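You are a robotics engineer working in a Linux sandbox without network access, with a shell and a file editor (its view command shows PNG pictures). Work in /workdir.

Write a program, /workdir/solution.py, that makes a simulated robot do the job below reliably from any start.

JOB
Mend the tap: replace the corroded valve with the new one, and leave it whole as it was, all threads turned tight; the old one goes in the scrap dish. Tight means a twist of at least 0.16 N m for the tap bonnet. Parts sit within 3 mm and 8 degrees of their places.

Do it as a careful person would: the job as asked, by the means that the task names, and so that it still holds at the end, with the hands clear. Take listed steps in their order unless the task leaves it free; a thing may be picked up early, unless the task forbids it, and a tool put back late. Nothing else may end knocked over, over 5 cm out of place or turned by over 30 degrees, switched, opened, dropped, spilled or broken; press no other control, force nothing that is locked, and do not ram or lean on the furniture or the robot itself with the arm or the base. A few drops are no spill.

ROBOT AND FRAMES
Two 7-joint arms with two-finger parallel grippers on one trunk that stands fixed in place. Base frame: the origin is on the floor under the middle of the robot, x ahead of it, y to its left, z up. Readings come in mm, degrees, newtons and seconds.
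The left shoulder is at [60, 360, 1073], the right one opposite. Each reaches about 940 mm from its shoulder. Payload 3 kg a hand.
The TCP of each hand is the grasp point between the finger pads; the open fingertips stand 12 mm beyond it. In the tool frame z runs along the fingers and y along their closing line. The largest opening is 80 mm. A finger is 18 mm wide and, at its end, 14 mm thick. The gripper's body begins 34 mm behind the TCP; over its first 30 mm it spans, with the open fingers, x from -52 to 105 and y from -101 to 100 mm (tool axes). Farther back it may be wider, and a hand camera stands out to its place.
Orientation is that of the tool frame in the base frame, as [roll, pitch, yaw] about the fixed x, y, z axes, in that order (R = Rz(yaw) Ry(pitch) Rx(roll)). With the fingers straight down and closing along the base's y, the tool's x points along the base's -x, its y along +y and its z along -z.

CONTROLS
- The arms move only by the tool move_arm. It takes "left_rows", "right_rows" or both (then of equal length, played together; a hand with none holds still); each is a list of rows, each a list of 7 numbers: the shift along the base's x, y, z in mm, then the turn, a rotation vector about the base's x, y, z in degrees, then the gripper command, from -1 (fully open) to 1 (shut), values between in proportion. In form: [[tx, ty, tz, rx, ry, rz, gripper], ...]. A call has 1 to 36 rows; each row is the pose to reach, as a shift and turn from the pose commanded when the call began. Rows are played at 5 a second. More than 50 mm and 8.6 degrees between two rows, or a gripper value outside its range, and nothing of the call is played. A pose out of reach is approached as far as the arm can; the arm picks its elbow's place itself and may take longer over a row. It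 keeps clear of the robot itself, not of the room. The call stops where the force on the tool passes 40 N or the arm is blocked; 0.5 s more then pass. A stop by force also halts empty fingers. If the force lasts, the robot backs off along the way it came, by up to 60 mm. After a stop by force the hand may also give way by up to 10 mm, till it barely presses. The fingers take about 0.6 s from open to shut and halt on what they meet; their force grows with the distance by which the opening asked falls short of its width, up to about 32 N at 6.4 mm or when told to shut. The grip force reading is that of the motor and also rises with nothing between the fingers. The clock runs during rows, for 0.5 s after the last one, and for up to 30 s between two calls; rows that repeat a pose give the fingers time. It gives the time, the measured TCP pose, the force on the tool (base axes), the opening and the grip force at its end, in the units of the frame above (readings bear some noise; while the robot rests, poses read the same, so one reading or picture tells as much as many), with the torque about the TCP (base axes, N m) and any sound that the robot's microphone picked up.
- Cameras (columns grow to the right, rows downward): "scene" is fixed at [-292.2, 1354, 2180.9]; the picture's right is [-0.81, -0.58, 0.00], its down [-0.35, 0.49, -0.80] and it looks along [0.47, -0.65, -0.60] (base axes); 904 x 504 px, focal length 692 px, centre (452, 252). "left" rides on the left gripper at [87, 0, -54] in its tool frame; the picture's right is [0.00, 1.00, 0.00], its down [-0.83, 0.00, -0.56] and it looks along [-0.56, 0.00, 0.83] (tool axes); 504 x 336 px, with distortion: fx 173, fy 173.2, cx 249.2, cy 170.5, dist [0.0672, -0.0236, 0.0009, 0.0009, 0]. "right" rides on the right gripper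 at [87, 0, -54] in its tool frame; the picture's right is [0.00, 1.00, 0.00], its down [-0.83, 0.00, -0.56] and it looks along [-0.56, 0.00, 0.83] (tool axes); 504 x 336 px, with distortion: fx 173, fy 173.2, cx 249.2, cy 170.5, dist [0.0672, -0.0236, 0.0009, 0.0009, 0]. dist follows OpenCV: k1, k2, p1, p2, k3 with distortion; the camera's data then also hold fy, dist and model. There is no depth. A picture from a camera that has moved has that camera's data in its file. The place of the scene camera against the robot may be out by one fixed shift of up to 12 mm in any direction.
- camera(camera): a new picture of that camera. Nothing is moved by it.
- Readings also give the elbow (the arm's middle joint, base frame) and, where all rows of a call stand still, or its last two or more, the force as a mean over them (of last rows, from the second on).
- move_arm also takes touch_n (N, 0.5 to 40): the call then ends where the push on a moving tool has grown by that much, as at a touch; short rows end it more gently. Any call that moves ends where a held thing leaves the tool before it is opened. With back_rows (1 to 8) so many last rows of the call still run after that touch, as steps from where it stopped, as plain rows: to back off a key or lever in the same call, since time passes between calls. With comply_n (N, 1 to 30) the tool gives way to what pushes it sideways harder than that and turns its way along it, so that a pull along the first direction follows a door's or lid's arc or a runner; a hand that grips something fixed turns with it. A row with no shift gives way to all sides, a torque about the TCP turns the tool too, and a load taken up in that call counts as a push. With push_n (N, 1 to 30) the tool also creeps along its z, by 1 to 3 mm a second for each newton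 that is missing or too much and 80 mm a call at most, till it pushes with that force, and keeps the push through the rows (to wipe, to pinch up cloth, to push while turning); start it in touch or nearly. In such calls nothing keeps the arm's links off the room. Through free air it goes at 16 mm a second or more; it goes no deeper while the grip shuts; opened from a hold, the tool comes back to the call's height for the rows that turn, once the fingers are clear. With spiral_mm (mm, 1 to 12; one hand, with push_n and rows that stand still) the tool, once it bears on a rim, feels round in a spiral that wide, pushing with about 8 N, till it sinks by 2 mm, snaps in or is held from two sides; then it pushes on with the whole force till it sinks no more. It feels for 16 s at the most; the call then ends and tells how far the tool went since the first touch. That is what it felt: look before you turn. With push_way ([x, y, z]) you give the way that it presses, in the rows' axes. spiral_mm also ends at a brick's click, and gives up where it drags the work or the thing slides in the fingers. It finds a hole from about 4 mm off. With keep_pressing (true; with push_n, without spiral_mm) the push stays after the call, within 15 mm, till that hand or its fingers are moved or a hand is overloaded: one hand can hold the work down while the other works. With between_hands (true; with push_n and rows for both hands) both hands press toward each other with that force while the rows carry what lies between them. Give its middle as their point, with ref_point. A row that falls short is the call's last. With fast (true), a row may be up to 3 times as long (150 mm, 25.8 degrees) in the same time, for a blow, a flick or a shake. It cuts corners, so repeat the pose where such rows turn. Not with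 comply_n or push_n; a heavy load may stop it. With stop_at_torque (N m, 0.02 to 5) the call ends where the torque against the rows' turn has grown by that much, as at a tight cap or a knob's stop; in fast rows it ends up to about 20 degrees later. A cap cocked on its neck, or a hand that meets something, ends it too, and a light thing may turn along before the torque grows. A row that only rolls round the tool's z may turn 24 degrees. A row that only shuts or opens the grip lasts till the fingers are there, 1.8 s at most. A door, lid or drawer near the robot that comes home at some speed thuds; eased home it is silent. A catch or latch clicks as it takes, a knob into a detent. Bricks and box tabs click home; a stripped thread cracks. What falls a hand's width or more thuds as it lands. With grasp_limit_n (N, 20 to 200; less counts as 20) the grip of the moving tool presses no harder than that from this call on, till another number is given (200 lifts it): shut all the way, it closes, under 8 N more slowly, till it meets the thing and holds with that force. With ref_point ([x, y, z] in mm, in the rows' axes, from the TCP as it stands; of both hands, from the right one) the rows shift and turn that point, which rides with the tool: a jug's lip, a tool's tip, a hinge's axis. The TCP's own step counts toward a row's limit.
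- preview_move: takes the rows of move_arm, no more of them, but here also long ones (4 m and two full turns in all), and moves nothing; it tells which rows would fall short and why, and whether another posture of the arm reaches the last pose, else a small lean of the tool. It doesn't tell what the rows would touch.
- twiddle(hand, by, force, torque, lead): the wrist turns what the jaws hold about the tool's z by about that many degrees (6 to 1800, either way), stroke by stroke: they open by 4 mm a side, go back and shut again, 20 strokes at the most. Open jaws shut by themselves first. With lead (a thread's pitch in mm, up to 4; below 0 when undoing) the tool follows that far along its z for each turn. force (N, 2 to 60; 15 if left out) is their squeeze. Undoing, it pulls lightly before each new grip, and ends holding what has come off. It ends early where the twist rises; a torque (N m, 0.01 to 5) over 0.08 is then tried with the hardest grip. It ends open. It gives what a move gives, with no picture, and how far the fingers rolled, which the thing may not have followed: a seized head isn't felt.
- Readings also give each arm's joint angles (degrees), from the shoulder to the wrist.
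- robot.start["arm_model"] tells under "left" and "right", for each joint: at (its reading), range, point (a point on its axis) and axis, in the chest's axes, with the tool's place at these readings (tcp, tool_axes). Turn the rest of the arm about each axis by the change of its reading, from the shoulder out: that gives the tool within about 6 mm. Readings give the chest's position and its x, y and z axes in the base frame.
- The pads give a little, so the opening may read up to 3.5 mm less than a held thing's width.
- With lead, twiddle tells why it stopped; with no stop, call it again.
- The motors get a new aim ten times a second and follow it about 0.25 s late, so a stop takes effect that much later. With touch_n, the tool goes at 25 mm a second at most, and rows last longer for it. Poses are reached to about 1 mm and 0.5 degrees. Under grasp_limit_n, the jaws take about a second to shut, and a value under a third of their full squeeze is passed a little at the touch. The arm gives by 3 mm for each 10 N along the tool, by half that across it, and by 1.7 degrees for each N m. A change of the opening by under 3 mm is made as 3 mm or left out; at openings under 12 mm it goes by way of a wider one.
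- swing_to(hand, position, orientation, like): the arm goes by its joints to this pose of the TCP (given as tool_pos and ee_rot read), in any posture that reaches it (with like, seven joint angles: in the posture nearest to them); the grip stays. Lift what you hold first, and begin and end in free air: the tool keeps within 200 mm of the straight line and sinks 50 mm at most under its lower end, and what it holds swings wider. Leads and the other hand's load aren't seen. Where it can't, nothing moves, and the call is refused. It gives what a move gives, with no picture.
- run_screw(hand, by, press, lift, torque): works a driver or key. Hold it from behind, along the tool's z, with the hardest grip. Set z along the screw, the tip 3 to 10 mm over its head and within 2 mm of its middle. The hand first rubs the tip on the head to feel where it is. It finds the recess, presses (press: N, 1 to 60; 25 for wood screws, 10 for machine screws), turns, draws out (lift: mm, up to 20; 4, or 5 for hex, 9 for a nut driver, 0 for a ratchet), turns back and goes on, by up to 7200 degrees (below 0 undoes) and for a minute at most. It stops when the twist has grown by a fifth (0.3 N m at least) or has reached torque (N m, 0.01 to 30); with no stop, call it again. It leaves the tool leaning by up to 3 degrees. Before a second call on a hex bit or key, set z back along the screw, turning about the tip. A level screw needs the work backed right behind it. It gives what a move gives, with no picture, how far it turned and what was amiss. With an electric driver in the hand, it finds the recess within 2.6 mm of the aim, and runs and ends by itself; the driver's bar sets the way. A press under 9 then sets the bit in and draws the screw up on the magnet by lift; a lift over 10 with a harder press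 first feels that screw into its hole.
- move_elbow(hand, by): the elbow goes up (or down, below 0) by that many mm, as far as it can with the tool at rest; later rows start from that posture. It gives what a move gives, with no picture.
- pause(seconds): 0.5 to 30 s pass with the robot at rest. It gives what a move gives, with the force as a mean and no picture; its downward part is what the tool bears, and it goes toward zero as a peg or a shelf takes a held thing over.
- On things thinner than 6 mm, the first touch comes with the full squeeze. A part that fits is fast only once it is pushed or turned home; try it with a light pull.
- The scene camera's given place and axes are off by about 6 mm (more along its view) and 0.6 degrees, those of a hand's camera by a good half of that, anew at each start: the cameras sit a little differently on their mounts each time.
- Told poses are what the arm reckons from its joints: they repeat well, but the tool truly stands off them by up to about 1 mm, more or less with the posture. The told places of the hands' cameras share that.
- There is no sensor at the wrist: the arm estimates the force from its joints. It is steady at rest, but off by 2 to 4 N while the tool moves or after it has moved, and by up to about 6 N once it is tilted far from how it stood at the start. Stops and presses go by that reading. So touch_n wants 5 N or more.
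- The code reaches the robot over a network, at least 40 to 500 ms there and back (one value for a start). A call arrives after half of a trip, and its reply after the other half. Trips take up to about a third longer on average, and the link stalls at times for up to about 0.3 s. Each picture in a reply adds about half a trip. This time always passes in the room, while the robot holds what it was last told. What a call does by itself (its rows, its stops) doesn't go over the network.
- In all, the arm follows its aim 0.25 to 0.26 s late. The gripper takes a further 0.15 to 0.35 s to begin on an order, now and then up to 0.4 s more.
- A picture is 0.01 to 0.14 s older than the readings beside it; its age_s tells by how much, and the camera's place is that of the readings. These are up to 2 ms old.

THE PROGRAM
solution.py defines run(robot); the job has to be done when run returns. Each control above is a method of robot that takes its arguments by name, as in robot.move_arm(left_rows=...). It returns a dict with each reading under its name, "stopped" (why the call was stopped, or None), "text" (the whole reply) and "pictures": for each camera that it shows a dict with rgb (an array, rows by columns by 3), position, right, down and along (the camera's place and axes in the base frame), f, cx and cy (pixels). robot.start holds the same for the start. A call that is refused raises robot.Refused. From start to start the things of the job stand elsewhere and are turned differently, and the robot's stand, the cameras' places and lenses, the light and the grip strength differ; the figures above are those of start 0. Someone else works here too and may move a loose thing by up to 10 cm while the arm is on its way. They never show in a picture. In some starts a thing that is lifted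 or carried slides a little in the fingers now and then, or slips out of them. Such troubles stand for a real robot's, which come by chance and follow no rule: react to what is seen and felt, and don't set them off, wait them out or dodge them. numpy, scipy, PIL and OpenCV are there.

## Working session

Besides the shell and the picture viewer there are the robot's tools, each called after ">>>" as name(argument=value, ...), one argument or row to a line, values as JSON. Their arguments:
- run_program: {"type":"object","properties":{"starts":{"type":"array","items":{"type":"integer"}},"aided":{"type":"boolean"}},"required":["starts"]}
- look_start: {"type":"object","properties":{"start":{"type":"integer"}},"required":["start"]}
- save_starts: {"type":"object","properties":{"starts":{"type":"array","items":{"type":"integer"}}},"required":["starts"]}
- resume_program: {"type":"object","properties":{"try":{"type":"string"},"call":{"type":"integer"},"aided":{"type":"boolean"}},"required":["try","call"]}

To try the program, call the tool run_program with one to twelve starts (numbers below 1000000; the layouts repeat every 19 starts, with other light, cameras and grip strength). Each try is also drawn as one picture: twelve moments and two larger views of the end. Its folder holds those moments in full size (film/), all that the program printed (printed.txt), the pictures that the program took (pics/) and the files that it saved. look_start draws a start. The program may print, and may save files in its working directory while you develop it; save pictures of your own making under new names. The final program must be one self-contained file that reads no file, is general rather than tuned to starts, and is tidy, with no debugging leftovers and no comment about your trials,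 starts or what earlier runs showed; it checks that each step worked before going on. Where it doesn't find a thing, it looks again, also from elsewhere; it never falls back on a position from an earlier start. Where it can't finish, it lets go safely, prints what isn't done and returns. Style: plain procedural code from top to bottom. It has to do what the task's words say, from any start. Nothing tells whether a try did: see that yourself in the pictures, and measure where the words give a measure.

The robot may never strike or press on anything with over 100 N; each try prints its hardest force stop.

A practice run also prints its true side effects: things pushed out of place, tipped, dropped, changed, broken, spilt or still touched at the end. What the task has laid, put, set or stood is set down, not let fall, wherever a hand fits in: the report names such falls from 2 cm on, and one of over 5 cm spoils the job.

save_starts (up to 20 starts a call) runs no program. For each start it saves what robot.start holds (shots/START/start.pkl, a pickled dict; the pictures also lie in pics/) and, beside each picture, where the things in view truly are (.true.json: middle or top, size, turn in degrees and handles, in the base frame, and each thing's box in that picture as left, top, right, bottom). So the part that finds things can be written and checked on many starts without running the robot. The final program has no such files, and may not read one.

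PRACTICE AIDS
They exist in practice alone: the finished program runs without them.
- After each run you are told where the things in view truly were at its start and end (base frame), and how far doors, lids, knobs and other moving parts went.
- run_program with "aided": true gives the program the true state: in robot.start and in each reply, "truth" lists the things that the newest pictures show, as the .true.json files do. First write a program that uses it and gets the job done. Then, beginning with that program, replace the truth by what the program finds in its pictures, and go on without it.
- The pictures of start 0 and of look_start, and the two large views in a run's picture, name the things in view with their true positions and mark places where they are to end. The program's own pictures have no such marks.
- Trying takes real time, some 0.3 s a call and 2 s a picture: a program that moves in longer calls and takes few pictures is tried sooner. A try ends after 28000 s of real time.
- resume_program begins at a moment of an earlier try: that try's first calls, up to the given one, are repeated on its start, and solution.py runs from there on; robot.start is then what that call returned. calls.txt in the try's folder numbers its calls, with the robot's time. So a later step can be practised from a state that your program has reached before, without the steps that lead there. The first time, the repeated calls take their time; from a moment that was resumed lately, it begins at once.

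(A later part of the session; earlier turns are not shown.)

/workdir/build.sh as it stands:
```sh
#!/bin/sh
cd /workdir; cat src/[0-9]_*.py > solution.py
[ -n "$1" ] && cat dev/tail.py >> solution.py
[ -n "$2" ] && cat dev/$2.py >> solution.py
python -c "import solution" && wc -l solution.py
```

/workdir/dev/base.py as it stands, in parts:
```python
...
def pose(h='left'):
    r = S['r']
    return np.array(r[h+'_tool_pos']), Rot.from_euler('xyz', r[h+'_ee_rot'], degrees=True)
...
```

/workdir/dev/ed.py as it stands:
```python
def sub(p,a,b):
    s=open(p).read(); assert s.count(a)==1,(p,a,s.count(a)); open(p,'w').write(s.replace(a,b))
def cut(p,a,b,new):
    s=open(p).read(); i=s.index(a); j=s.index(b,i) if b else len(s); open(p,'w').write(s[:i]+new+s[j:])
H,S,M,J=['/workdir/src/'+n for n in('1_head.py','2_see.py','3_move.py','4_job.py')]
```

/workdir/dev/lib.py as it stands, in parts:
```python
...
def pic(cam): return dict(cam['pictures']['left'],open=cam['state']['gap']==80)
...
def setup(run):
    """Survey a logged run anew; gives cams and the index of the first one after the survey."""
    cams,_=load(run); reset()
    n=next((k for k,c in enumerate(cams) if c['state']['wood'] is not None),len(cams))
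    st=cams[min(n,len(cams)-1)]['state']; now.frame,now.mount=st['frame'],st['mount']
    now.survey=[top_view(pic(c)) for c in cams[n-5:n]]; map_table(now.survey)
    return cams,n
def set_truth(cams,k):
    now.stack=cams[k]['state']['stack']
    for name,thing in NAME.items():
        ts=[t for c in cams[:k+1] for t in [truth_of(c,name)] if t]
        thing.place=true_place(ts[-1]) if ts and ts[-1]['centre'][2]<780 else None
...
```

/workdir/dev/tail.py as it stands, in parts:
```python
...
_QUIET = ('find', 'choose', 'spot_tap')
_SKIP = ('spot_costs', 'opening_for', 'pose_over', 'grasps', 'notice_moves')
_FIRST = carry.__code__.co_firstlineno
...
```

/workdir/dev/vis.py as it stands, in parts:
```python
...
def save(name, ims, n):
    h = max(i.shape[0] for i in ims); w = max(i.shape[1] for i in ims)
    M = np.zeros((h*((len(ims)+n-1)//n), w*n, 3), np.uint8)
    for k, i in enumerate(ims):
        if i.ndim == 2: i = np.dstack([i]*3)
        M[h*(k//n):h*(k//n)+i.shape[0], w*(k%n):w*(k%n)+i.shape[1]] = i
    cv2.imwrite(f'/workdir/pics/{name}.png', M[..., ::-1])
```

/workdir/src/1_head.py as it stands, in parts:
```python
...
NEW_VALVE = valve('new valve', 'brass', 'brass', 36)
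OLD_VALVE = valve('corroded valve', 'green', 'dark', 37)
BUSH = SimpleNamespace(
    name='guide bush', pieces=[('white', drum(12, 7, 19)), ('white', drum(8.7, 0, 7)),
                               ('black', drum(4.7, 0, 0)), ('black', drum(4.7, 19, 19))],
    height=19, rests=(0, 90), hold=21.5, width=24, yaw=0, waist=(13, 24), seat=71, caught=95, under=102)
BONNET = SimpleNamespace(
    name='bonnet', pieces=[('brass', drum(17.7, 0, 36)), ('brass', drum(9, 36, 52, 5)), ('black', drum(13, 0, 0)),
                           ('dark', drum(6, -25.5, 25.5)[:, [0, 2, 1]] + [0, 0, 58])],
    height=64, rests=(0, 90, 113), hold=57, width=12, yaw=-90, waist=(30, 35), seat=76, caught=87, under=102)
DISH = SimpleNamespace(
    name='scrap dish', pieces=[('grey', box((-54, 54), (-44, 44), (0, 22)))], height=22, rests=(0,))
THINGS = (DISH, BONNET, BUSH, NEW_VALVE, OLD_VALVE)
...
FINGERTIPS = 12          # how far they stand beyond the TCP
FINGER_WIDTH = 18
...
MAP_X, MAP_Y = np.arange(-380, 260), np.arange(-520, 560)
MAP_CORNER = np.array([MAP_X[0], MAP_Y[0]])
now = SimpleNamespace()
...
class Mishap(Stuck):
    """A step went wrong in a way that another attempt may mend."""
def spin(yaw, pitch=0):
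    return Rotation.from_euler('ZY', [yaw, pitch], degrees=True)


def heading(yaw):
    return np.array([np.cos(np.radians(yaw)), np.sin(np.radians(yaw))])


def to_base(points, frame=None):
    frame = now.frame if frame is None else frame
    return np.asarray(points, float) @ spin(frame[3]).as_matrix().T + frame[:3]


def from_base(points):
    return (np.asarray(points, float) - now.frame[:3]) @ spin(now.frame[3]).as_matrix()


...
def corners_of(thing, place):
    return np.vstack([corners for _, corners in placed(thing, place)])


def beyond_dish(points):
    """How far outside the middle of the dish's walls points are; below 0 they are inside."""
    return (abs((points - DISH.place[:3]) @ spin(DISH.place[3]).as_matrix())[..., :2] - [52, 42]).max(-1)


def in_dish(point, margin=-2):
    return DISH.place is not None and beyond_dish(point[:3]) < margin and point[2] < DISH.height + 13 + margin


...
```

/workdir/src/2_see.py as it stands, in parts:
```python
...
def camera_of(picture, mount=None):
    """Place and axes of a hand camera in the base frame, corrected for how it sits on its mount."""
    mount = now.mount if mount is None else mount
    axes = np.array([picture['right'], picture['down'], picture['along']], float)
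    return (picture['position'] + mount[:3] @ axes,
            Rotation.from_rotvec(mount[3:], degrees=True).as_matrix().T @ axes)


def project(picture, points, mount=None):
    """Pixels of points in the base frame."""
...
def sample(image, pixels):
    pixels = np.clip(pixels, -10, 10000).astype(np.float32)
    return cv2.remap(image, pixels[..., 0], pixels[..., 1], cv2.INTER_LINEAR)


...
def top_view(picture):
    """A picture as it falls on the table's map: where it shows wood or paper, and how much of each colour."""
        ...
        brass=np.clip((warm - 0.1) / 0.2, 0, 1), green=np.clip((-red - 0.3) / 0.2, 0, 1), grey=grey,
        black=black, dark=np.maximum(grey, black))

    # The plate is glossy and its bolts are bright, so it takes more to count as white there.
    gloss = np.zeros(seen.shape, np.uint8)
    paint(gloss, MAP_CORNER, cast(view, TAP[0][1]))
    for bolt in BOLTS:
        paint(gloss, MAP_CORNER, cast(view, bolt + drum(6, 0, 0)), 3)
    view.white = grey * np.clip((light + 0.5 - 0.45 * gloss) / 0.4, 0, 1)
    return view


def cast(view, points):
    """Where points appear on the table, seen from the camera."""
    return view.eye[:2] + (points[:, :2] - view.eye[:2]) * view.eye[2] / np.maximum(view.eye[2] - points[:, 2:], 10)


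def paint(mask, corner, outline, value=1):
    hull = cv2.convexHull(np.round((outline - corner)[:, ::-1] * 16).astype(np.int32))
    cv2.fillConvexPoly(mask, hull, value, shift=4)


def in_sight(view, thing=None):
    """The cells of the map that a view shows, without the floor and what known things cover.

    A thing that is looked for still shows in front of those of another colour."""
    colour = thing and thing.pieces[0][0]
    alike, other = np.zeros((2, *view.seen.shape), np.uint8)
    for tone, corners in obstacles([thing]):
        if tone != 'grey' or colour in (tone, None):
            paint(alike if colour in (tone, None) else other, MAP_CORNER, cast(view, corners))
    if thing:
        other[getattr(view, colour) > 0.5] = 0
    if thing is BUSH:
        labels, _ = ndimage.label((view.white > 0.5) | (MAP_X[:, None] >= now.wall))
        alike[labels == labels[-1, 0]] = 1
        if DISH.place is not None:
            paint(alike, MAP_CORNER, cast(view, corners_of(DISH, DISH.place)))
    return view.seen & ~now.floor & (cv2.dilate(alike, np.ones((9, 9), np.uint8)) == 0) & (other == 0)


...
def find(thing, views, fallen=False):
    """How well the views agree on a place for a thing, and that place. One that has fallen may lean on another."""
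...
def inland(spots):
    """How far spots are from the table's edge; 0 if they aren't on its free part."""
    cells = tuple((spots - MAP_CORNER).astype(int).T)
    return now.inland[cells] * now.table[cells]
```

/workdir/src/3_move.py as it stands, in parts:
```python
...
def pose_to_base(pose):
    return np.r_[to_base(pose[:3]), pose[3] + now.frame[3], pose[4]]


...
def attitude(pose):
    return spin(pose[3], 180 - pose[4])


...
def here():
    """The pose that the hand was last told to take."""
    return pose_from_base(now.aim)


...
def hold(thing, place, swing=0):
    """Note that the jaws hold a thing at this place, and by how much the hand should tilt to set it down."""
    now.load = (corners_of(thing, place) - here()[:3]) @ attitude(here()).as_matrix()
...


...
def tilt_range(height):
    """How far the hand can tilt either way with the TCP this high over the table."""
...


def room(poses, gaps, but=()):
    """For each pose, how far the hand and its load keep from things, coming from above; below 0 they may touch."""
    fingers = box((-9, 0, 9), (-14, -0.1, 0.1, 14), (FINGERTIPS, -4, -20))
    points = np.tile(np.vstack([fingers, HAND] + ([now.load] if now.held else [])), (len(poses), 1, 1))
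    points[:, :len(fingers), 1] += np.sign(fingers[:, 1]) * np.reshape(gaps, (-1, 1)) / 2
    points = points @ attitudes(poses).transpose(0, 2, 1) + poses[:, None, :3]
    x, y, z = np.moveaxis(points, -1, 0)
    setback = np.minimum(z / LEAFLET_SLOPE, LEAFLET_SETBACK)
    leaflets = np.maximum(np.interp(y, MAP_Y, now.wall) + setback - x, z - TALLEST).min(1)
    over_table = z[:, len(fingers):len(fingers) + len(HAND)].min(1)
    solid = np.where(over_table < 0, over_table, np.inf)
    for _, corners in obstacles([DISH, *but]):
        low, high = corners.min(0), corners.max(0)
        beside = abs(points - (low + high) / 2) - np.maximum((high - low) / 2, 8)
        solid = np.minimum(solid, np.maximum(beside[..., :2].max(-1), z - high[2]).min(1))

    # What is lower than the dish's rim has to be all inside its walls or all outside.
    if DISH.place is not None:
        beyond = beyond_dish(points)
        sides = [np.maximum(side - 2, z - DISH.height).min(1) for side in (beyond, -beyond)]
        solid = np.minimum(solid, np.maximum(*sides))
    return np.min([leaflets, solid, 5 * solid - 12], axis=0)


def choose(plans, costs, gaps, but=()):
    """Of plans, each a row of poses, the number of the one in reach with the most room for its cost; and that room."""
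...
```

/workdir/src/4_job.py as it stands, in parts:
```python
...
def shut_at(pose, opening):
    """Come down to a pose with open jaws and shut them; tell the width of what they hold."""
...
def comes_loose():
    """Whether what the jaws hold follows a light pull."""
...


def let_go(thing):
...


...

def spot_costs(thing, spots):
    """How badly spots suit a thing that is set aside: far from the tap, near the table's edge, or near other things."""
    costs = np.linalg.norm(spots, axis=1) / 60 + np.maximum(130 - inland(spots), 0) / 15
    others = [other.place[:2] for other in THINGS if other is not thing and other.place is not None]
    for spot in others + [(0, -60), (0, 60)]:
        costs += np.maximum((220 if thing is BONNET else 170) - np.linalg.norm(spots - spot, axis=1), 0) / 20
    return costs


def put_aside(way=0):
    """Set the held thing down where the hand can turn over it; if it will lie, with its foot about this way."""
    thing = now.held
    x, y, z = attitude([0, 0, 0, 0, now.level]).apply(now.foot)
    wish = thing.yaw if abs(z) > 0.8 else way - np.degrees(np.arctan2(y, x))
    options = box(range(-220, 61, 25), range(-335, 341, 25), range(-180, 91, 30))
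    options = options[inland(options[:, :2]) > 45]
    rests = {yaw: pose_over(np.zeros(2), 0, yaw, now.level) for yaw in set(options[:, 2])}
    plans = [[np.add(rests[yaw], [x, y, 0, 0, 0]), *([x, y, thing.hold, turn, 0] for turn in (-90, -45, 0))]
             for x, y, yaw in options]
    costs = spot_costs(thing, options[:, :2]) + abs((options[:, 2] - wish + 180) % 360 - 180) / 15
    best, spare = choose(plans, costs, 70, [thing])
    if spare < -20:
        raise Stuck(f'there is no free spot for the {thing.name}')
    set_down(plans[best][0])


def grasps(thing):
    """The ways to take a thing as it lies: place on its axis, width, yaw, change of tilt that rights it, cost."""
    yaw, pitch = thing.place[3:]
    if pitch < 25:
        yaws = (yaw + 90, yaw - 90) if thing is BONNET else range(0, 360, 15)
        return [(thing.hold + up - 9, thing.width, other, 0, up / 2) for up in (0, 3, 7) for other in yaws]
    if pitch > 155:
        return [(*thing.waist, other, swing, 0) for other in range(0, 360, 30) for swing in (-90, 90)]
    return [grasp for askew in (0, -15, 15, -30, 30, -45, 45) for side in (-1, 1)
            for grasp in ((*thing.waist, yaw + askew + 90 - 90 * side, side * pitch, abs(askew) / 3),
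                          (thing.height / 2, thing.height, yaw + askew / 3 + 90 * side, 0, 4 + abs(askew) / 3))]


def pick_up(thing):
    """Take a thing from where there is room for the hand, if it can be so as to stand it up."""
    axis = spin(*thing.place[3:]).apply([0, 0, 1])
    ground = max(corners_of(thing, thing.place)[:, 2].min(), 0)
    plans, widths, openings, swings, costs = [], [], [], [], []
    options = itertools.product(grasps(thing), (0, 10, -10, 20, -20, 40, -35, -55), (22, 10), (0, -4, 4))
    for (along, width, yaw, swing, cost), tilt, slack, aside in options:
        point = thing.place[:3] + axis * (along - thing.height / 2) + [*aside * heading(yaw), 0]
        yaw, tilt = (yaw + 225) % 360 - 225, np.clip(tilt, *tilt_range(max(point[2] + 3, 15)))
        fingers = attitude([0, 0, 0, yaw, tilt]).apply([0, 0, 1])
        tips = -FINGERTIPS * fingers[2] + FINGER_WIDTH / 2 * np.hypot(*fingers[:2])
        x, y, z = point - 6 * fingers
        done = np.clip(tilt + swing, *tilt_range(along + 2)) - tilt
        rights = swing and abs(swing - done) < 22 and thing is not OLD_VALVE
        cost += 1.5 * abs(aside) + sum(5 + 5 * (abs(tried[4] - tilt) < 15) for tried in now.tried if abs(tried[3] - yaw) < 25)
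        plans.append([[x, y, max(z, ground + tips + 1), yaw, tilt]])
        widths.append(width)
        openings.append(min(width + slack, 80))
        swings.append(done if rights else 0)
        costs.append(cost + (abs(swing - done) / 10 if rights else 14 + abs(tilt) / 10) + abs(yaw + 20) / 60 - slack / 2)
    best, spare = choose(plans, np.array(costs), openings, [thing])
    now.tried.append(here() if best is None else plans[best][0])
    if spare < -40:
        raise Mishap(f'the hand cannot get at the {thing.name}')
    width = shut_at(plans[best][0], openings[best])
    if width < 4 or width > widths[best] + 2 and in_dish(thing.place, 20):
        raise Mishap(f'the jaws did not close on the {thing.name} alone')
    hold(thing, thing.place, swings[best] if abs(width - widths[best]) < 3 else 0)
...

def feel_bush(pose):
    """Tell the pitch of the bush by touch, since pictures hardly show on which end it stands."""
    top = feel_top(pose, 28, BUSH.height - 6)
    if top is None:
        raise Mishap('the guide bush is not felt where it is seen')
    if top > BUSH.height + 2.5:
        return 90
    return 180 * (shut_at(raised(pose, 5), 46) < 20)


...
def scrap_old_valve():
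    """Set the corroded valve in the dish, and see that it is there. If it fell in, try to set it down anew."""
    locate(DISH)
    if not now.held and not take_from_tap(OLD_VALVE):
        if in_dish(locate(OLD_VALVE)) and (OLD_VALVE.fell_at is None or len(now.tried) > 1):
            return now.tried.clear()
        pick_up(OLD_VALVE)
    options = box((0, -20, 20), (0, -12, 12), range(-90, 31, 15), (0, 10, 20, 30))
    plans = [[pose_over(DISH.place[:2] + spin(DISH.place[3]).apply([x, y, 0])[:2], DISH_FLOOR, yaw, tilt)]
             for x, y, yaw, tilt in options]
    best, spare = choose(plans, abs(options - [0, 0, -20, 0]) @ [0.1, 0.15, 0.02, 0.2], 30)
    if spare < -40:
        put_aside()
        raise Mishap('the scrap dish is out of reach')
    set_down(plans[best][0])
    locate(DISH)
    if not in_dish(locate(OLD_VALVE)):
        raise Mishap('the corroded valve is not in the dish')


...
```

```bash
cd /workdir; awk '$1>=313 && $1<=323' runs/031_start12/trace.txt | cut -c1-130; cat > dev/v1.py <<'E'
from lib import *
run=sys.argv[1]; cams,n=setup(run); ims=[]
x0,y0=map(float,sys.argv[2].split(','))
for k in map(int,sys.argv[3].split(',')):
    p=pic(cams[k]); z=float(sys.argv[4]) if len(sys.argv)>4 else 10
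    x,y,zz=np.broadcast_arrays(x0+np.arange(70,-70,-.3)[:,None],y0+np.arange(70,-70,-.3),z)
    im=np.ascontiguousarray(sample(p['rgb'],project(p,to_base(np.stack([x,y,zz],-1))))); cv2.drawMarker(im,(233,233),(255,0,0),0,10,1); ims.append(im)
save('a',ims,3)
E
cd dev; grep "CAM" ../runs/031_start12/trace.txt | awk '$1>=300 && $1<=345' | cut -c1-30; python v1.py 031_start12 -141,-59 $(grep "CAM" ../runs/031_start12/trace.txt | awk '$1>=305 && $1<=314' | grep -o "CAM[0-9]*" | cut -c4- | paste -sd,)
```

```text
 313.4     #223 [-141.2 -59.5 108.2 -55.0 0.0] e[0.0 -0.3 0.2] g79.7 F[-0.8 -0.6 0.0] T0.00  
 313.4     #224 CAM16 new valve [6.0 -253.0 21.4] y-103 t0; tap bonnet [-70.2 265.0 31.4] y-89 t0; corroded valve [-141.1 -59.1 10
 313.4    < look_over  = view (0.1s)
 313.4    < find corroded valve (view) True = (0.88 [-140.7 -58.7 11.0 13.1 97.0]) (0.1s)
 313.4    < find corroded valve (view view) True = (0.87 [-141.5 -59.0 11.0 11.8 97.0]) (0.3s)
 313.4   < locate  = [-141.5 -59.0 11.0 11.8 97.0] (2.0s)
 313.4   > pick_up corroded valve
 313.4    < choose list1344 arr list1344 (corroded valve) = (1059 4.41) (0.2s)
 313.4    > shut_at (-130.77 -56.72 17.00 -33.16 0.00) 18
 315.9     #226 [-141.2 -59.5 108.2 -55.0 0.0] e[0.0 -0.3 0.2] g17.5 F[-0.9 -0.5 0.1] T0.00  
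 317.1     #227 [-131.4 -57.1 108.1 -33.1 -0.0] e[-0.6 -0.3 0.1] g17.5 F[-2.4 0.2 -0.3] T0.04  
 318.1     #228 [-130.5 -57.3 52.1 -33.3 -0.0] e[0.3 -0.5 0.1] g17.5 F[0.5 -0.5 0.3] T0.03  
 320.2     #229 [-131.2 -57.8 27.4 -33.3 -0.0] e g17.5 F[0.7 -1.7 0.6] T0.02 stopped in row 8 (left hand): the force on the tool c
 321.2     #230 [-130.5 -56.9 28.6 -33.2 -0.0] e[0.3 -0.1 -0.3] g17.5 F[0.6 -1.9 -0.7] T0.10  
 322.4     #231 [-130.5 -56.9 28.6 -33.3 -0.0] e[0.3 -0.1 -0.3] g0.0 F[0.6 -1.9 -0.7] T0.09  
 322.4    < shut_at  = 0.50 (0.0s)
 322.4   ! pick_up Mishap('the jaws did not close on the corroded valve alone')
 322.4  ! scrap_old_valve Mishap('the jaws did not close on the corroded valve alone')
 322.4  > draw_back 30
 303.6     #216 CAM14 new valv
 309.4     #220 CAM15 new valv
 313.4     #224 CAM16 new valv
 329.9     #239 CAM17 new valv
 334.4     #243 CAM18 new valv
 339.4     #247 CAM19 new valv
 343.8     #251 CAM20 new valv
```

View /workdir/pics/a.png

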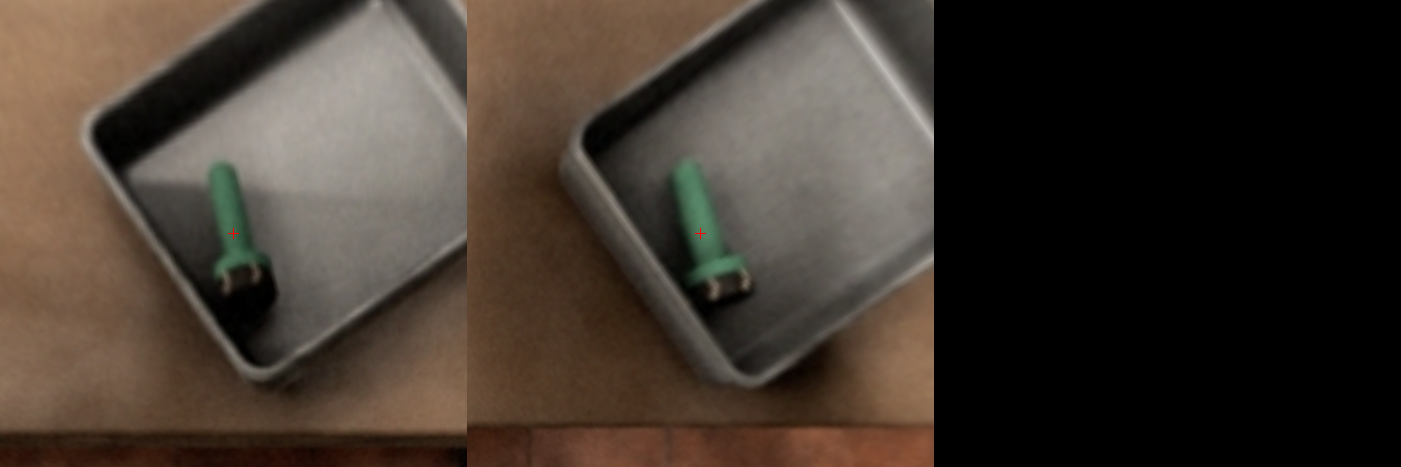

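```bash
cd /workdir/dev; grep "CAM" ../runs/031_start17/trace.txt | awk '$1>=200' | cut -c1-24 | head -8; cat > v2.py <<'E'
from lib import *
run=sys.argv[1]; cams,n=setup(run); ims=[]
x0,y0=map(int,sys.argv[2].split(','))
for k in map(int,sys.argv[3].split(',')):
    p=pic(cams[k]); v=top_view(p)
    x, y, z = np.broadcast_arrays(MAP_X[:, None], MAP_Y, 0)
    im=sample(p['rgb'],project(p,to_base(np.stack([x,y,z],-1))))
    w=np.s_[x0-90-MAP_X[0]:x0+90-MAP_X[0],y0-90-MAP_Y[0]:y0+90-MAP_Y[0]]
    for a in (im,(np.dstack([v.white,v.grey,v.black])*255).astype(np.uint8)):
        ims.append(cv2.resize(a[w][::-1,::-1],None,fx=2,fy=2))
save('a',ims,4)
E
python v2.py 031_start17 -75,-170 5,6,7,8
```

```text
 252.8     #138 CAM5 new
 257.1     #142 CAM6 new
 261.4     #146 CAM7 new
 266.4     #150 CAM8 new
 270.5     #154 CAM9 new
 276.0     #158 CAM10 ne
 282.6     #162 CAM11 ne
 287.6     #166 CAM12 ne
```

View /workdir/pics/a.png

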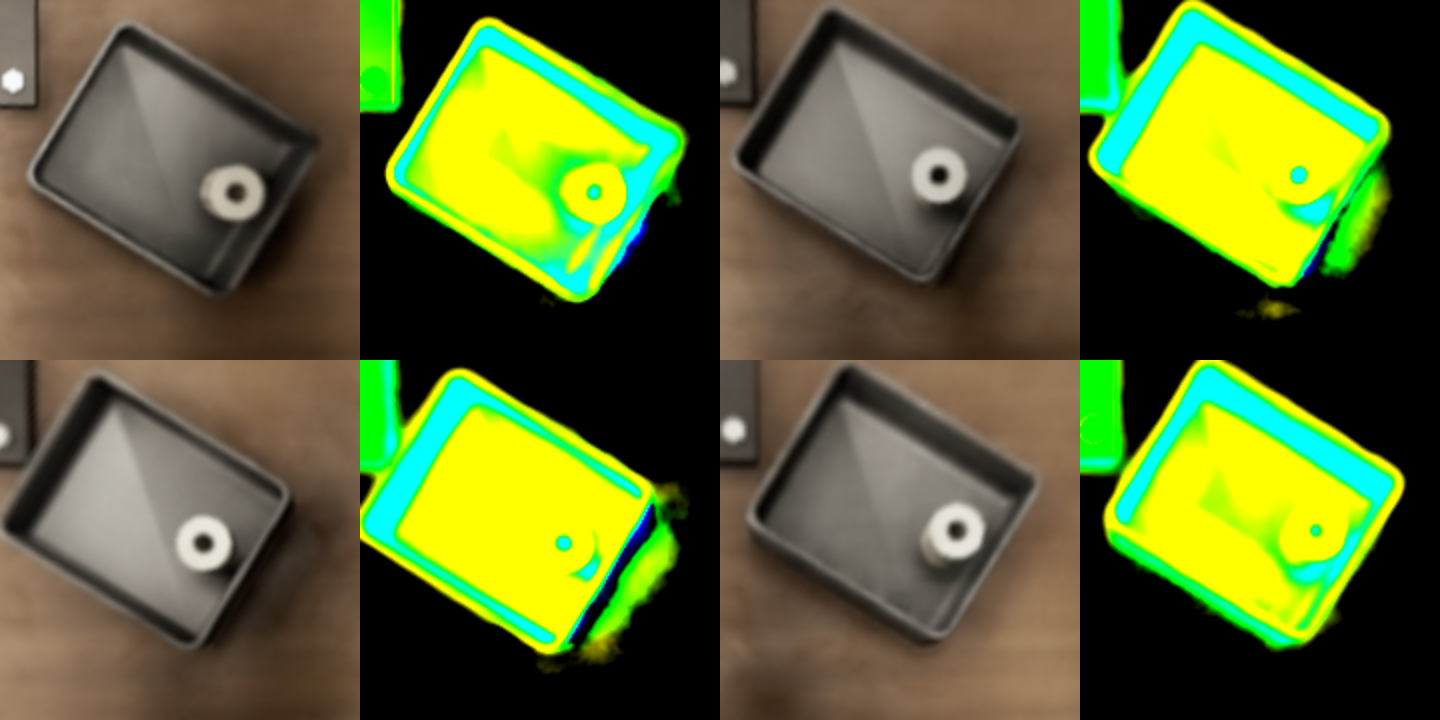

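```bash
cd /workdir/dev; python - <<'E'
from ed import *
cut(S,"    view.white = grey * np.clip((light + 0.5","    return view",'''    view.white = grey * np.clip((light + 0.5 - 0.45 * gloss) / 0.4, 0, 1)

    # In the pale dish, only what stands out from its floor is white.
    if DISH.place is not None:
        dish = np.zeros(seen.shape, np.uint8)
        paint(dish, MAP_CORNER, cast(view, corners_of(DISH, DISH.place)))
        dish = cv2.dilate(dish, np.ones((9, 9), np.uint8)) > 0
        floor = ndimage.median_filter(light[::3, ::3], 17).repeat(3, 0).repeat(3, 1)[:len(MAP_X)]
        view.white[dish] *= np.clip((light - floor - 0.2) / 0.2, 0, 1)[dish]
''')
sub(S,"""        if DISH.place is not None:
            paint(alike, MAP_CORNER, cast(view, corners_of(DISH, DISH.place)))
""","")
E
cat > w8.py <<'E'
from lib import *
res=[]
for r in sorted(glob.glob('/workdir/runs/03[01]_*/log.pkl')):
    run=r.split('/')[-2]; cams,n=setup(run); out=[]; table=now.table.copy()
    for k in range(n,min(len(cams),n+25)):
        set_truth(cams,k)
        if DISH.place is None: continue
        eye=from_base(camera_of(pic(cams[k]))[0])
        if np.linalg.norm(eye[:2]-DISH.place[:2])>230: continue
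        b=BUSH.place; BUSH.place=None
        g=np.stack(np.broadcast_arrays(MAP_X[:,None],MAP_Y,0),-1)
        now.table=table&(beyond_dish(g)<12)
        v=top_view(pic(cams[k])); q,p=find(BUSH,[v],True)
        out.append('%.2f%s'%(q,'*' if p is not None and b is not None and np.linalg.norm(p[:2]-b[:2])<6 else ''))
        if len(out)>7: break
    print(run,' '.join(out),flush=True)
E
time python w8.py
```

```text
030_start1 0.50 0.31 0.52 0.42 0.48 0.32
030_start102 0.64 0.44 0.63 0.45 0.56 0.42
030_start12 0.27 0.45 0.27 0.45 0.23 0.41 0.70 0.00
030_start123 0.58 0.43 0.59 0.45 0.62 0.32 0.54
030_start3 0.64 0.54 0.65 0.56 0.62 0.28 0.41 0.48
030_start4 0.63 0.54 0.66 0.54 0.69 0.37 0.39 0.26
030_start5 0.65 0.41 0.65 0.37 0.63 0.28 0.46
030_start6 0.68 0.39 0.65 0.36 0.66 0.31 0.38
031_start10 0.61 0.47 0.63 0.44 0.64 0.45 0.61 0.46
031_start11 0.39 0.35 0.42 0.38 0.39 0.45 0.46
031_start12 0.29 0.46 0.28 0.47 0.28 0.62 0.35 0.29
031_start13 0.00 0.49 0.56
031_start15 0.64 0.44 0.66 0.43 0.64 0.28 0.52 0.50
031_start16 0.37 0.37 0.55 0.45 0.00 0.25 0.34 0.59
031_start17 0.72* 0.45 0.51 0.72* 0.55 0.47* 0.00
031_start18 0.33 0.30 0.39 0.38 0.31 0.49 0.30 0.52
031_start3 0.62 0.55 0.65 0.56 0.69 0.56 0.63 0.31
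031_start4 0.66 0.53 0.62 0.57 0.67 0.52 0.63 0.56
real	1m20.819s
user	1m20.726s
sys	0m1.084s
```

```bash
cd /workdir/dev; python - <<'E'
from ed import *
cut(S,"        floor = ndimage.median","    return view",'''        floor = cv2.morphologyEx(light, cv2.MORPH_OPEN, cv2.getStructuringElement(cv2.MORPH_ELLIPSE, (35, 35)))
        view.white[dish] *= np.clip((light - floor - 0.25) / 0.2, 0, 1)[dish]
''')
E
time python w8.py
```

```text
030_start1 0.65 0.65 0.62 0.64 0.70 0.63
030_start102 0.63 0.49 0.61 0.57 0.65 0.48
030_start12 0.58 0.62 0.63 0.61 0.58 0.64 0.70 0.00
030_start123 0.66 0.62 0.64 0.62 0.64 0.55 0.54
030_start3 0.64 0.63 0.66 0.66 0.67 0.44 0.45 0.47
030_start4 0.66 0.63 0.71 0.61 0.75 0.40 0.39 0.55
030_start5 0.63 0.43 0.64 0.42 0.63 0.29 0.52
030_start6 0.66 0.58 0.66 0.55 0.63 0.53 0.47
031_start10 0.61 0.57 0.62 0.49 0.60 0.53 0.65 0.56
031_start11 0.40 0.67 0.48 0.67 0.40 0.59 0.49
031_start12 0.58 0.60 0.59 0.59 0.56 0.65 0.49 0.66
031_start13 0.00 0.66 0.55
031_start15 0.65 0.48 0.64 0.50 0.63 0.30 0.57 0.54
031_start16 0.43 0.18 0.57 0.64 0.00 0.59 0.33 0.68
031_start17 0.74* 0.65 0.67 0.69* 0.59 0.55 0.00
031_start18 0.45 0.58 0.55 0.60 0.63 0.55 0.32 0.57
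031_start3 0.67 0.64 0.68 0.65 0.68 0.68 0.66 0.56
031_start4 0.66 0.61 0.65 0.64 0.67 0.63 0.72 0.60
real	1m21.264s
user	1m21.459s
sys	0m0.762s
```

```bash
cd /workdir/dev; python - <<'E'
from ed import *
cut(S,"\n    # In the pale dish, only","    return view","")
sub(S,"""        alike[labels == labels[-1, 0]] = 1
""","""        alike[labels == labels[-1, 0]] = 1
        if DISH.place is not None:
            paint(alike, MAP_CORNER, cast(view, corners_of(DISH, DISH.place)))
""")
cut(J,"def spot_costs(","def put_aside(",'''def spot_costs(thing, spots):
    """How badly spots suit a thing: far from the tap, near the table's edge, near other things or behind the dish."""
    def crowding(points, spot, space):
        return np.maximum(space - np.linalg.norm(points - spot[:2], axis=1), 0) / 20

    others = [other.place for other in THINGS if other is not thing and other.place is not None] + [(0, -60), (0, 60)]
    costs = sum(crowding(spots, other, 250 if thing is BONNET else 160) for other in others)
    if DISH.place is not None:
        costs += crowding(spots / 2, DISH.place, 160)
    return costs + np.linalg.norm(spots, axis=1) / 60 + np.maximum(130 - inland(spots), 0) / 8


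''')
cut(J,"def grasps(","def feel_bush(",'''def grasps(thing):
    """The ways to take a thing as it lies: place on its axis, width, yaw, skew, tilt that would right it, cost."""
    yaw, pitch = thing.place[3:]
    if pitch < 25:
        yaws = (yaw + 90, yaw - 90) if thing is BONNET else range(0, 360, 15)
        return [(thing.hold + up - 9, thing.width, other, 0, 0, up / 2) for up in (0, 3, 7) for other in yaws]
    if pitch > 155:
        return [(*thing.waist, other, 0, swing, 0) for other in range(0, 360, 30) for swing in (-90, 90)]
    return [grasp for skew in (0, -15, 15, -30, 30, -45, 45) for side in (-1, 1)
            for grasp in ((*thing.waist, yaw + 90 - 90 * side, skew, side * pitch, abs(skew) / 3),
                          (thing.height / 2, thing.height, yaw + 90 * side, skew / 3, 0, 4 + abs(skew) / 3))]


def plan_pick(thing, grasp, tilt, slack, aside):
    """Work out a grasp with this tilt, slack in the opening and shift along the fingers' width."""
    along, width, yaw, skew, swing, cost = grasp
    yaw = (yaw + skew + 225) % 360 - 225
    point = thing.place[:3] + spin(*thing.place[3:]).apply([0, 0, along - thing.height / 2]) + [*aside * heading(yaw), 0]
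    tilt = np.clip(tilt, *tilt_range(max(point[2] + 3, 15)))
    fingers = attitude([0, 0, 0, yaw, tilt]).apply([0, 0, 1])
    tips = -FINGERTIPS * fingers[2] + FINGER_WIDTH / 2 * np.hypot(*fingers[:2])
    x, y, z = point - 6 * fingers
    z = max(z, max(corners_of(thing, thing.place)[:, 2].min(), 0) + tips + 1)
    done = np.clip(tilt + swing, *tilt_range(along + 2)) - tilt
    rights = swing and abs(swing - done) < 22 and thing is not OLD_VALVE
    cost += abs(swing - done) / 10 if rights else 14 + abs(tilt) / 10
    cost += abs(yaw + 20) / 60 - slack / 2 + 1.5 * abs(aside)
    cost += sum(5 + 5 * (abs(tried[4] - tilt) < 15) for tried in now.tried if abs(tried[3] - yaw) < 25)
    opening = min(width + slack + FINGER_WIDTH * np.tan(np.radians(abs(skew))), 80)
    return SimpleNamespace(pose=[x, y, z, yaw, tilt], width=width, opening=opening, swing=done * rights, cost=cost)


def pick_up(thing):
    """Take a thing from where there is room for the hand, if it can be so as to stand it up."""
    options = itertools.product(grasps(thing), (0, 10, -10, 20, -20, 40, -35, -55), (22, 10), (0, -4, 4))
    picks = [plan_pick(thing, *option) for option in options]
    best, spare = choose([[pick.pose] for pick in picks], [pick.cost for pick in picks],
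                         [pick.opening for pick in picks], [thing])
    now.tried.append(here() if best is None else picks[best].pose)
    if spare < -40:
        raise Mishap(f'the hand cannot get at the {thing.name}')
    pick = picks[best]
    width = shut_at(pick.pose, pick.opening)
    if width < 4:
        raise Mishap(f'the jaws did not close on the {thing.name}')
    if width > pick.width + 2 and in_dish(thing.place, 20):
        raise Mishap(f'the jaws may have caught the dish with the {thing.name}')
    hold(thing, thing.place, pick.swing if abs(width - pick.width) < 3 else 0)
    if not comes_loose():
        thing.fell_at = here()[:2]
        let_go(thing)
        raise Mishap(f'the {thing.name} does not come loose')
    now.tried.clear()


''')
sub(J,"len(now.tried) > 1","len(now.tried) > 2")
sub('tail.py',"_SKIP = ('spot_costs',","_SKIP = ('plan_pick', 'spot_costs',")
E
cat > w9.py <<'E'
from lib import *
runs={}
for r in sorted(glob.glob('/workdir/runs/0[23][0-7]_*/log.pkl')):
    n=r.split('/')[-2]
    if n>'022': runs[int(n.split('start')[1])%19]=n
class R:
    def preview_move(s,**k): return {'text':''}
now.robot=R(); now.hand='left'; now.gap=0; now.turn=Rotation.identity()
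def set_down(pose):
    t=now.held; t.place=np.array([*pose[:2],t.height/2,pose[3]+90,0]); out.append('%s (%d %d) in%d'%(t.name,*pose[:2],inland(np.array(pose[:2]))))
for lay in sorted(runs):
    cams,n=setup(runs[lay]); set_truth(cams,n-1); out=[]; now.stack=102
    for t in (BONNET,BUSH):
        now.aim=pose_to_base([0,0,t.seat+t.hold,t.yaw,0]); hold(t,[0,0,t.seat+t.height/2,t.yaw+90,0]); put_aside()
    print(lay,out,'dish',DISH.place[:2].round(),'valve',NEW_VALVE.place[:2].round())
E
python w9.py
```

```text
Traceback (most recent call last):
  File "/workdir/dev/w9.py", line 14, in <module>
    now.aim=pose_to_base([0,0,t.seat+t.hold,t.yaw,0]); hold(t,[0,0,t.seat+t.height/2,t.yaw+90,0]); put_aside()
                                                                                                   ~~~~~~~~~^^
  File "<string>", line 849, in put_aside
  File "<string>", line 815, in set_down
  File "<string>", line 651, in carry
  File "<string>", line 640, in travel
  File "<string>", line 490, in reading
AttributeError: 'types.SimpleNamespace' object has no attribute 'reply'
```

```bash
cd /workdir/dev; sed -i 's/^def set_down(pose):/def _sd(pose):/; s/^for lay in sorted(runs):/import lib; lib.set_down=_sd\nfor lay in sorted(runs):/' w9.py; python w9.py
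```

```text
0 ['bonnet (-45 315) in146', 'guide bush (-70 165) in133'] dish [ -46. -239.] valve [-79. -52.]
1 ['bonnet (-45 315) in153', 'guide bush (-70 165) in135'] dish [  23. -210.] valve [-140. -160.]
2 ['bonnet (-20 315) in131', 'guide bush (-70 165) in136'] dish [  29. -270.] valve [-135. -179.]
3 ['bonnet (-70 -285) in131', 'guide bush (-120 -135) in82'] dish [  29. -270.] valve [71. 24.]
4 ['bonnet (-70 290) in133', 'guide bush (-95 140) in108'] dish [ -69. -259.] valve [  55. -137.]
5 ['bonnet (-20 315) in130', 'guide bush (-70 165) in136'] dish [  29. -270.] valve [ -40. -132.]
6 ['bonnet (-45 315) in150', 'guide bush (-70 165) in135'] dish [ -47. -259.] valve [-125.  -83.]
7 ['bonnet (-45 315) in148', 'guide bush (-70 165) in138'] dish [ -34. -251.] valve [-145.  -41.]
8 ['bonnet (-45 315) in153', 'guide bush (-70 165) in136'] dish [ -15. -215.] valve [ -59. -111.]
9 ['bonnet (-45 315) in141', 'guide bush (-70 165) in133'] dish [ -72. -256.] valve [-130.  -88.]
10 ['bonnet (-45 315) in151', 'guide bush (-70 165) in134'] dish [  29. -270.] valve [  53. -177.]
11 ['bonnet (-20 315) in134', 'guide bush (-70 165) in131'] dish [  31. -269.] valve [ -68. -141.]
12 ['bonnet (-45 315) in143', 'guide bush (-70 165) in137'] dish [-122.  -85.] valve [   6. -253.]
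13 ['bonnet (-20 315) in129', 'guide bush (-70 165) in132'] dish [  30. -270.] valve [  54. -122.]
14 ['bonnet (-45 315) in150', 'guide bush (-70 165) in139'] dish [   6. -186.] valve [-143. -175.]
15 ['bonnet (-45 315) in151', 'guide bush (-70 165) in134'] dish [  29. -271.] valve [ -74. -282.]
16 ['bonnet (-45 315) in143', 'guide bush (-70 165) in130'] dish [-131. -165.] valve [-86. -64.]
17 ['bonnet (-45 315) in153', 'guide bush (-70 165) in137'] dish [ -66. -162.] valve [ 72. -81.]
18 ['bonnet (-45 315) in146', 'guide bush (-70 165) in137'] dish [  29. -270.] valve [-112. -233.]
```

```bash
cd /workdir; ./build.sh dev stress
```

```text
1227 solution.py
```

>>> run_program(
  starts=[0,1,2,5,7,8,9,14,17,12],
  aided=true,
)

```text
start 0: the program ran to its end; ended at 939 s after 632 calls; force stops 0; side effects: none; picture: runs/032_start0/film.png
truly, at the start (base frame, mm): new valve middle [651.0, 87.0, 762.0], turned -177.0 degrees; tap bonnet middle [730.0, 140.0, 842.0], turned -90.0 degrees; scrap top [684.0, -100.0, 744.0], turned -83.0 degrees; scrap dish middle [684.0, -100.0, 751.0], turned -83.0 degrees
truly, at the end (base frame, mm): new valve middle [731.0, 140.0, 820.0], turned -50.0 degrees; guide bush middle [731.0, 140.0, 820.0], turned -106.0 degrees; tap bonnet middle [730.0, 140.0, 842.0], turned 90.0 degrees; corroded valve middle [691.0, -96.0, 751.0], turned -86.0 degrees; scrap top [684.0, -100.0, 744.0], turned -83.0 degrees; tap leaflet middle [872.0, 36.0, 873.0], turned -91.0 degrees; scrap dish middle [684.0, -100.0, 751.0], turned -83.0 degrees; siphon leaflet middle [921.0, 490.0, 873.0], turned 90.0 degrees; square iron post middle [1120.0, 65.0, 813.0], turned 90.0 degrees
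Mishap: own drop of the bonnet.
Mishap: own drop of the bonnet.
Mishap: own drop of the corroded valve.
Mishap: own drop of the corroded valve.
Mishap: the hand did not get to its aim (out of reach).
Mishap: the hand did not get to its aim (out of reach).
Mishap: own drop of the new valve.
Mishap: own drop of the new valve.
Mishap: the guide bush is not felt where it is seen.
The tap is mended.

start 1: the program ran to its end; ended at 901 s after 524 calls; force stops 0; side effects: none; picture: runs/032_start1/film.png
truly, at the start (base frame, mm): new valve middle [590.0, -20.0, 762.0], turned 103.0 degrees; tap bonnet middle [730.0, 140.0, 842.0], turned -90.0 degrees; scrap top [753.0, -70.0, 744.0], turned -88.0 degrees; scrap dish middle [753.0, -70.0, 751.0], turned -88.0 degrees
truly, at the end (base frame, mm): guide bush middle [731.0, 140.0, 820.0], turned -108.0 degrees; tap bonnet middle [730.0, 140.0, 842.0], turned -90.0 degrees; corroded valve middle [756.0, -72.0, 766.0], turned -106.0 degrees; scrap top [753.0, -70.0, 744.0], turned -88.0 degrees; tap leaflet middle [939.0, -1.0, 873.0], turned -87.0 degrees; scrap dish middle [753.0, -70.0, 751.0], turned -88.0 degrees; siphon leaflet middle [921.0, 490.0, 873.0], turned 90.0 degrees
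Mishap: own drop of the bonnet.
Mishap: own drop of the guide bush.
Mishap: own drop of the corroded valve.
Mishap: own drop of the new valve.
Mishap: own drop of the new valve.
The tap is mended.

start 2: the program ran to its end; ended at 829 s after 594 calls; force stops 0; side effects: none; picture: runs/032_start2/film.png
truly, at the start (base frame, mm): new valve middle [546.0, 11.0, 762.0], turned 55.0 degrees; tap bonnet middle [680.0, 190.0, 842.0], turned -90.0 degrees; scrap top [710.0, -80.0, 744.0], turned -90.0 degrees; scrap dish middle [710.0, -80.0, 751.0], turned -90.0 degrees; tap leaflet middle [890.0, 82.0, 873.0], turned -93.0 degrees
truly, at the end (base frame, mm): guide bush middle [680.0, 189.0, 820.0], turned -89.0 degrees; tap bonnet middle [680.0, 190.0, 842.0], turned -91.0 degrees; corroded valve middle [709.0, -81.0, 766.0], turned -105.0 degrees; scrap top [710.0, -80.0, 744.0], turned -90.0 degrees; tap leaflet middle [890.0, 82.0, 873.0], turned -93.0 degrees; scrap dish middle [710.0, -80.0, 751.0], turned -90.0 degrees; siphon leaflet middle [871.0, 540.0, 873.0], turned 90.0 degrees
Mishap: own drop of the corroded valve.
Mishap: own drop of the corroded valve.
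Mishap: the new valve slipped out of the fingers.
Mishap: the new valve slipped out of the fingers.
Mishap: own drop of the new valve.
Mishap: the new valve slipped out of the fingers.
Mishap: the jaws did not close on the bonnet.
The tap is mended.

start 5: the program ran to its end; ended at 784 s after 510 calls; force stops 0; side effects: none; picture: runs/032_start5/film.png
truly, at the start (base frame, mm): new valve middle [590.0, 8.0, 762.0], turned -74.0 degrees; tap bonnet middle [630.0, 140.0, 842.0], turned -90.0 degrees; scrap top [660.0, -130.0, 744.0], turned -90.0 degrees; scrap dish middle [660.0, -130.0, 751.0], turned -90.0 degrees; siphon leaflet middle [821.0, 490.0, 873.0], turned 90.0 degrees; tap leaflet middle [843.0, 7.0, 873.0], turned -88.0 degrees
truly, at the end (base frame, mm): new valve middle [631.0, 140.0, 820.0], turned 135.0 degrees; guide bush middle [630.0, 139.0, 820.0], turned -22.0 degrees; tap bonnet middle [630.0, 140.0, 842.0], turned -90.0 degrees; corroded valve middle [661.0, -128.0, 766.0], turned -105.0 degrees; scrap top [660.0, -130.0, 744.0], turned -90.0 degrees; tap leaflet middle [843.0, 7.0, 873.0], turned -88.0 degrees; scrap dish middle [660.0, -130.0, 751.0], turned -90.0 degrees; siphon leaflet middle [821.0, 490.0, 873.0], turned 90.0 degrees
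Mishap: own drop of the bonnet.
Mishap: own drop of the bonnet.
Mishap: own drop of the guide bush.
Mishap: own drop of the new valve.
Mishap: own drop of the new valve.
The tap is mended.

start 7: the program ran to its end; ended at 853 s after 538 calls; force stops 0; side effects: none; picture: runs/032_start7/film.png
truly, at the start (base frame, mm): new valve middle [535.0, 99.0, 762.0], turned -25.0 degrees; tap bonnet middle [680.0, 140.0, 842.0], turned -90.0 degrees; scrap top [647.0, -111.0, 744.0], turned -171.0 degrees; scrap dish middle [647.0, -111.0, 751.0], turned -171.0 degrees
truly, at the end (base frame, mm): tap bonnet middle [680.0, 140.0, 842.0], turned -91.0 degrees; corroded valve middle [644.0, -108.0, 766.0], turned -150.0 degrees; scrap top [647.0, -111.0, 744.0], turned -171.0 degrees; tap leaflet middle [863.0, 10.0, 873.0], turned -91.0 degrees; scrap dish middle [647.0, -111.0, 751.0], turned -171.0 degrees; siphon leaflet middle [871.0, 490.0, 873.0], turned 90.0 degrees
Mishap: own drop of the guide bush.
Mishap: own drop of the guide bush.
Mishap: own drop of the corroded valve.
Mishap: own drop of the new valve.
Mishap: own drop of the new valve.
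The tap is mended.

start 8: the program ran to its end; ended at 847 s after 534 calls; force stops 0; side effects: none; picture: runs/032_start8/film.png
truly, at the start (base frame, mm): new valve middle [671.0, 29.0, 762.0], turned -166.0 degrees; tap bonnet middle [730.0, 140.0, 842.0], turned -90.0 degrees; scrap top [715.0, -75.0, 744.0], turned -44.0 degrees; scrap dish middle [715.0, -75.0, 751.0], turned -44.0 degrees
truly, at the end (base frame, mm): new valve middle [730.0, 140.0, 820.0], turned 40.0 degrees; guide bush middle [730.0, 140.0, 820.0], turned -92.0 degrees; tap bonnet middle [730.0, 140.0, 842.0], turned -91.0 degrees; corroded valve middle [716.0, -75.0, 766.0], turned -65.0 degrees; scrap top [715.0, -75.0, 744.0], turned -44.0 degrees; tap leaflet middle [947.0, 8.0, 873.0], turned -91.0 degrees; scrap dish middle [715.0, -75.0, 751.0], turned -44.0 degrees; siphon leaflet middle [921.0, 490.0, 873.0], turned 90.0 degrees
Mishap: own drop of the bonnet.
Mishap: own drop of the corroded valve.
Mishap: own drop of the corroded valve.
Mishap: own drop of the new valve.
Mishap: own drop of the new valve.
The tap is mended.

start 9: the program ran to its end; ended at 815 s after 546 calls; force stops 0; side effects: none; picture: runs/032_start9/film.png
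truly, at the start (base frame, mm): new valve middle [600.0, 52.0, 762.0], turned -92.0 degrees; tap bonnet middle [730.0, 140.0, 842.0], turned -90.0 degrees; scrap top [658.0, -116.0, 744.0], turned 177.0 degrees; scrap dish middle [658.0, -116.0, 751.0], turned 177.0 degrees; tap leaflet middle [880.0, -36.0, 873.0], turned -90.0 degrees
truly, at the end (base frame, mm): new valve middle [730.0, 140.0, 820.0], turned -179.0 degrees; guide bush middle [730.0, 139.0, 820.0], turned -57.0 degrees; tap bonnet middle [730.0, 140.0, 842.0], turned -91.0 degrees; corroded valve middle [658.0, -116.0, 766.0], turned -150.0 degrees; scrap top [658.0, -116.0, 744.0], turned 177.0 degrees; tap leaflet middle [880.0, -36.0, 873.0], turned -90.0 degrees; scrap dish middle [658.0, -116.0, 751.0], turned 177.0 degrees; siphon leaflet middle [921.0, 490.0, 873.0], turned 90.0 degrees; square iron post middle [1120.0, 65.0, 813.0], turned 90.0 degrees
Mishap: own drop of the corroded valve.
Mishap: the new valve did not go in.
Mishap: own drop of the new valve.
Mishap: own drop of the new valve.
Mishap: the guide bush slipped out of the fingers.
The tap is mended.

start 14: the program ran to its end; ended at 213 s after 143 calls; force stops 0; side effects: ct bonnet on the floor; picture: runs/032_start14/film.png
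truly, at the start (base frame, mm): new valve middle [537.0, -85.0, 762.0], turned 64.0 degrees; tap bonnet middle [680.0, 90.0, 842.0], turned -90.0 degrees; scrap top [686.0, -96.0, 744.0], turned 148.0 degrees; scrap dish middle [686.0, -96.0, 751.0], turned 148.0 degrees; tap leaflet middle [881.0, -48.0, 873.0], turned -89.0 degrees
truly, at the end (base frame, mm): new valve middle [537.0, -85.0, 762.0], turned 64.0 degrees; guide bush middle [680.0, 90.0, 820.0], turned -90.0 degrees; corroded valve middle [680.0, 90.0, 820.0], turned -90.0 degrees; scrap top [686.0, -96.0, 744.0], turned 148.0 degrees; scrap dish middle [686.0, -96.0, 751.0], turned 148.0 degrees; tap leaflet middle [881.0, -48.0, 873.0], turned -89.0 degrees
Mishap: own drop of the bonnet.
Stopped: the bonnet is not to be found. Not done: take off the bonnet; take out the guide bush; put the corroded valve in the dish; put in the new valve; put back the guide bush; put on the bonnet; screw the bonnet tight.

start 17: the program ran to its end; ended at 263 s after 159 calls; force stops 0; side effects: ct bonnet on the floor; picture: runs/032_start17/film.png
truly, at the start (base frame, mm): new valve middle [802.0, 59.0, 762.0], turned 56.0 degrees; tap bonnet middle [730.0, 140.0, 842.0], turned -90.0 degrees; scrap top [664.0, -22.0, 744.0], turned 58.0 degrees; scrap dish middle [664.0, -22.0, 751.0], turned 58.0 degrees
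truly, at the end (base frame, mm): new valve middle [802.0, 59.0, 762.0], turned 56.0 degrees; guide bush middle [730.0, 140.0, 820.0], turned -91.0 degrees; tap bonnet middle [361.0, 543.0, 18.0], turned 166.0 degrees; corroded valve middle [730.0, 140.0, 820.0], turned -89.0 degrees; scrap top [664.0, -22.0, 744.0], turned 58.0 degrees; scrap dish middle [664.0, -22.0, 751.0], turned 58.0 degrees
Mishap: own drop of the bonnet.
Mishap: own drop of the bonnet.
Stopped: the bonnet is not to be found. Not done: take off the bonnet; take out the guide bush; put the corroded valve in the dish; put in the new valve; put back the guide bush; put on the bonnet; screw the bonnet tight.

start 12: the program ran to its end; ended at 777 s after 542 calls; force stops 0; side effects: none; picture: runs/032_start12/film.png
truly, at the start (base frame, mm): new valve middle [636.0, -163.0, 762.0], turned -104.0 degrees; tap bonnet middle [630.0, 90.0, 842.0], turned -90.0 degrees; scrap top [508.0, 5.0, 744.0], turned 125.0 degrees; siphon leaflet middle [821.0, 440.0, 873.0], turned 90.0 degrees; tap leaflet middle [815.0, -51.0, 873.0], turned -100.0 degrees
truly, at the end (base frame, mm): new valve middle [630.0, 89.0, 820.0], turned -33.0 degrees; guide bush middle [630.0, 90.0, 820.0], turned -67.0 degrees; tap bonnet middle [630.0, 90.0, 842.0], turned -91.0 degrees; corroded valve middle [512.0, 7.0, 751.0], turned 82.0 degrees; scrap top [508.0, 5.0, 744.0], turned 125.0 degrees; tap leaflet middle [815.0, -51.0, 873.0], turned -100.0 degrees; scrap dish middle [508.0, 5.0, 751.0], turned 125.0 degrees; siphon leaflet middle [821.0, 440.0, 873.0], turned 90.0 degrees
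Mishap: own drop of the bonnet.
Mishap: own drop of the guide bush.
Mishap: own drop of the guide bush.
Mishap: own drop of the corroded valve.
Mishap: own drop of the new valve.
Mishap: own drop of the new valve.
The tap is mended.
```

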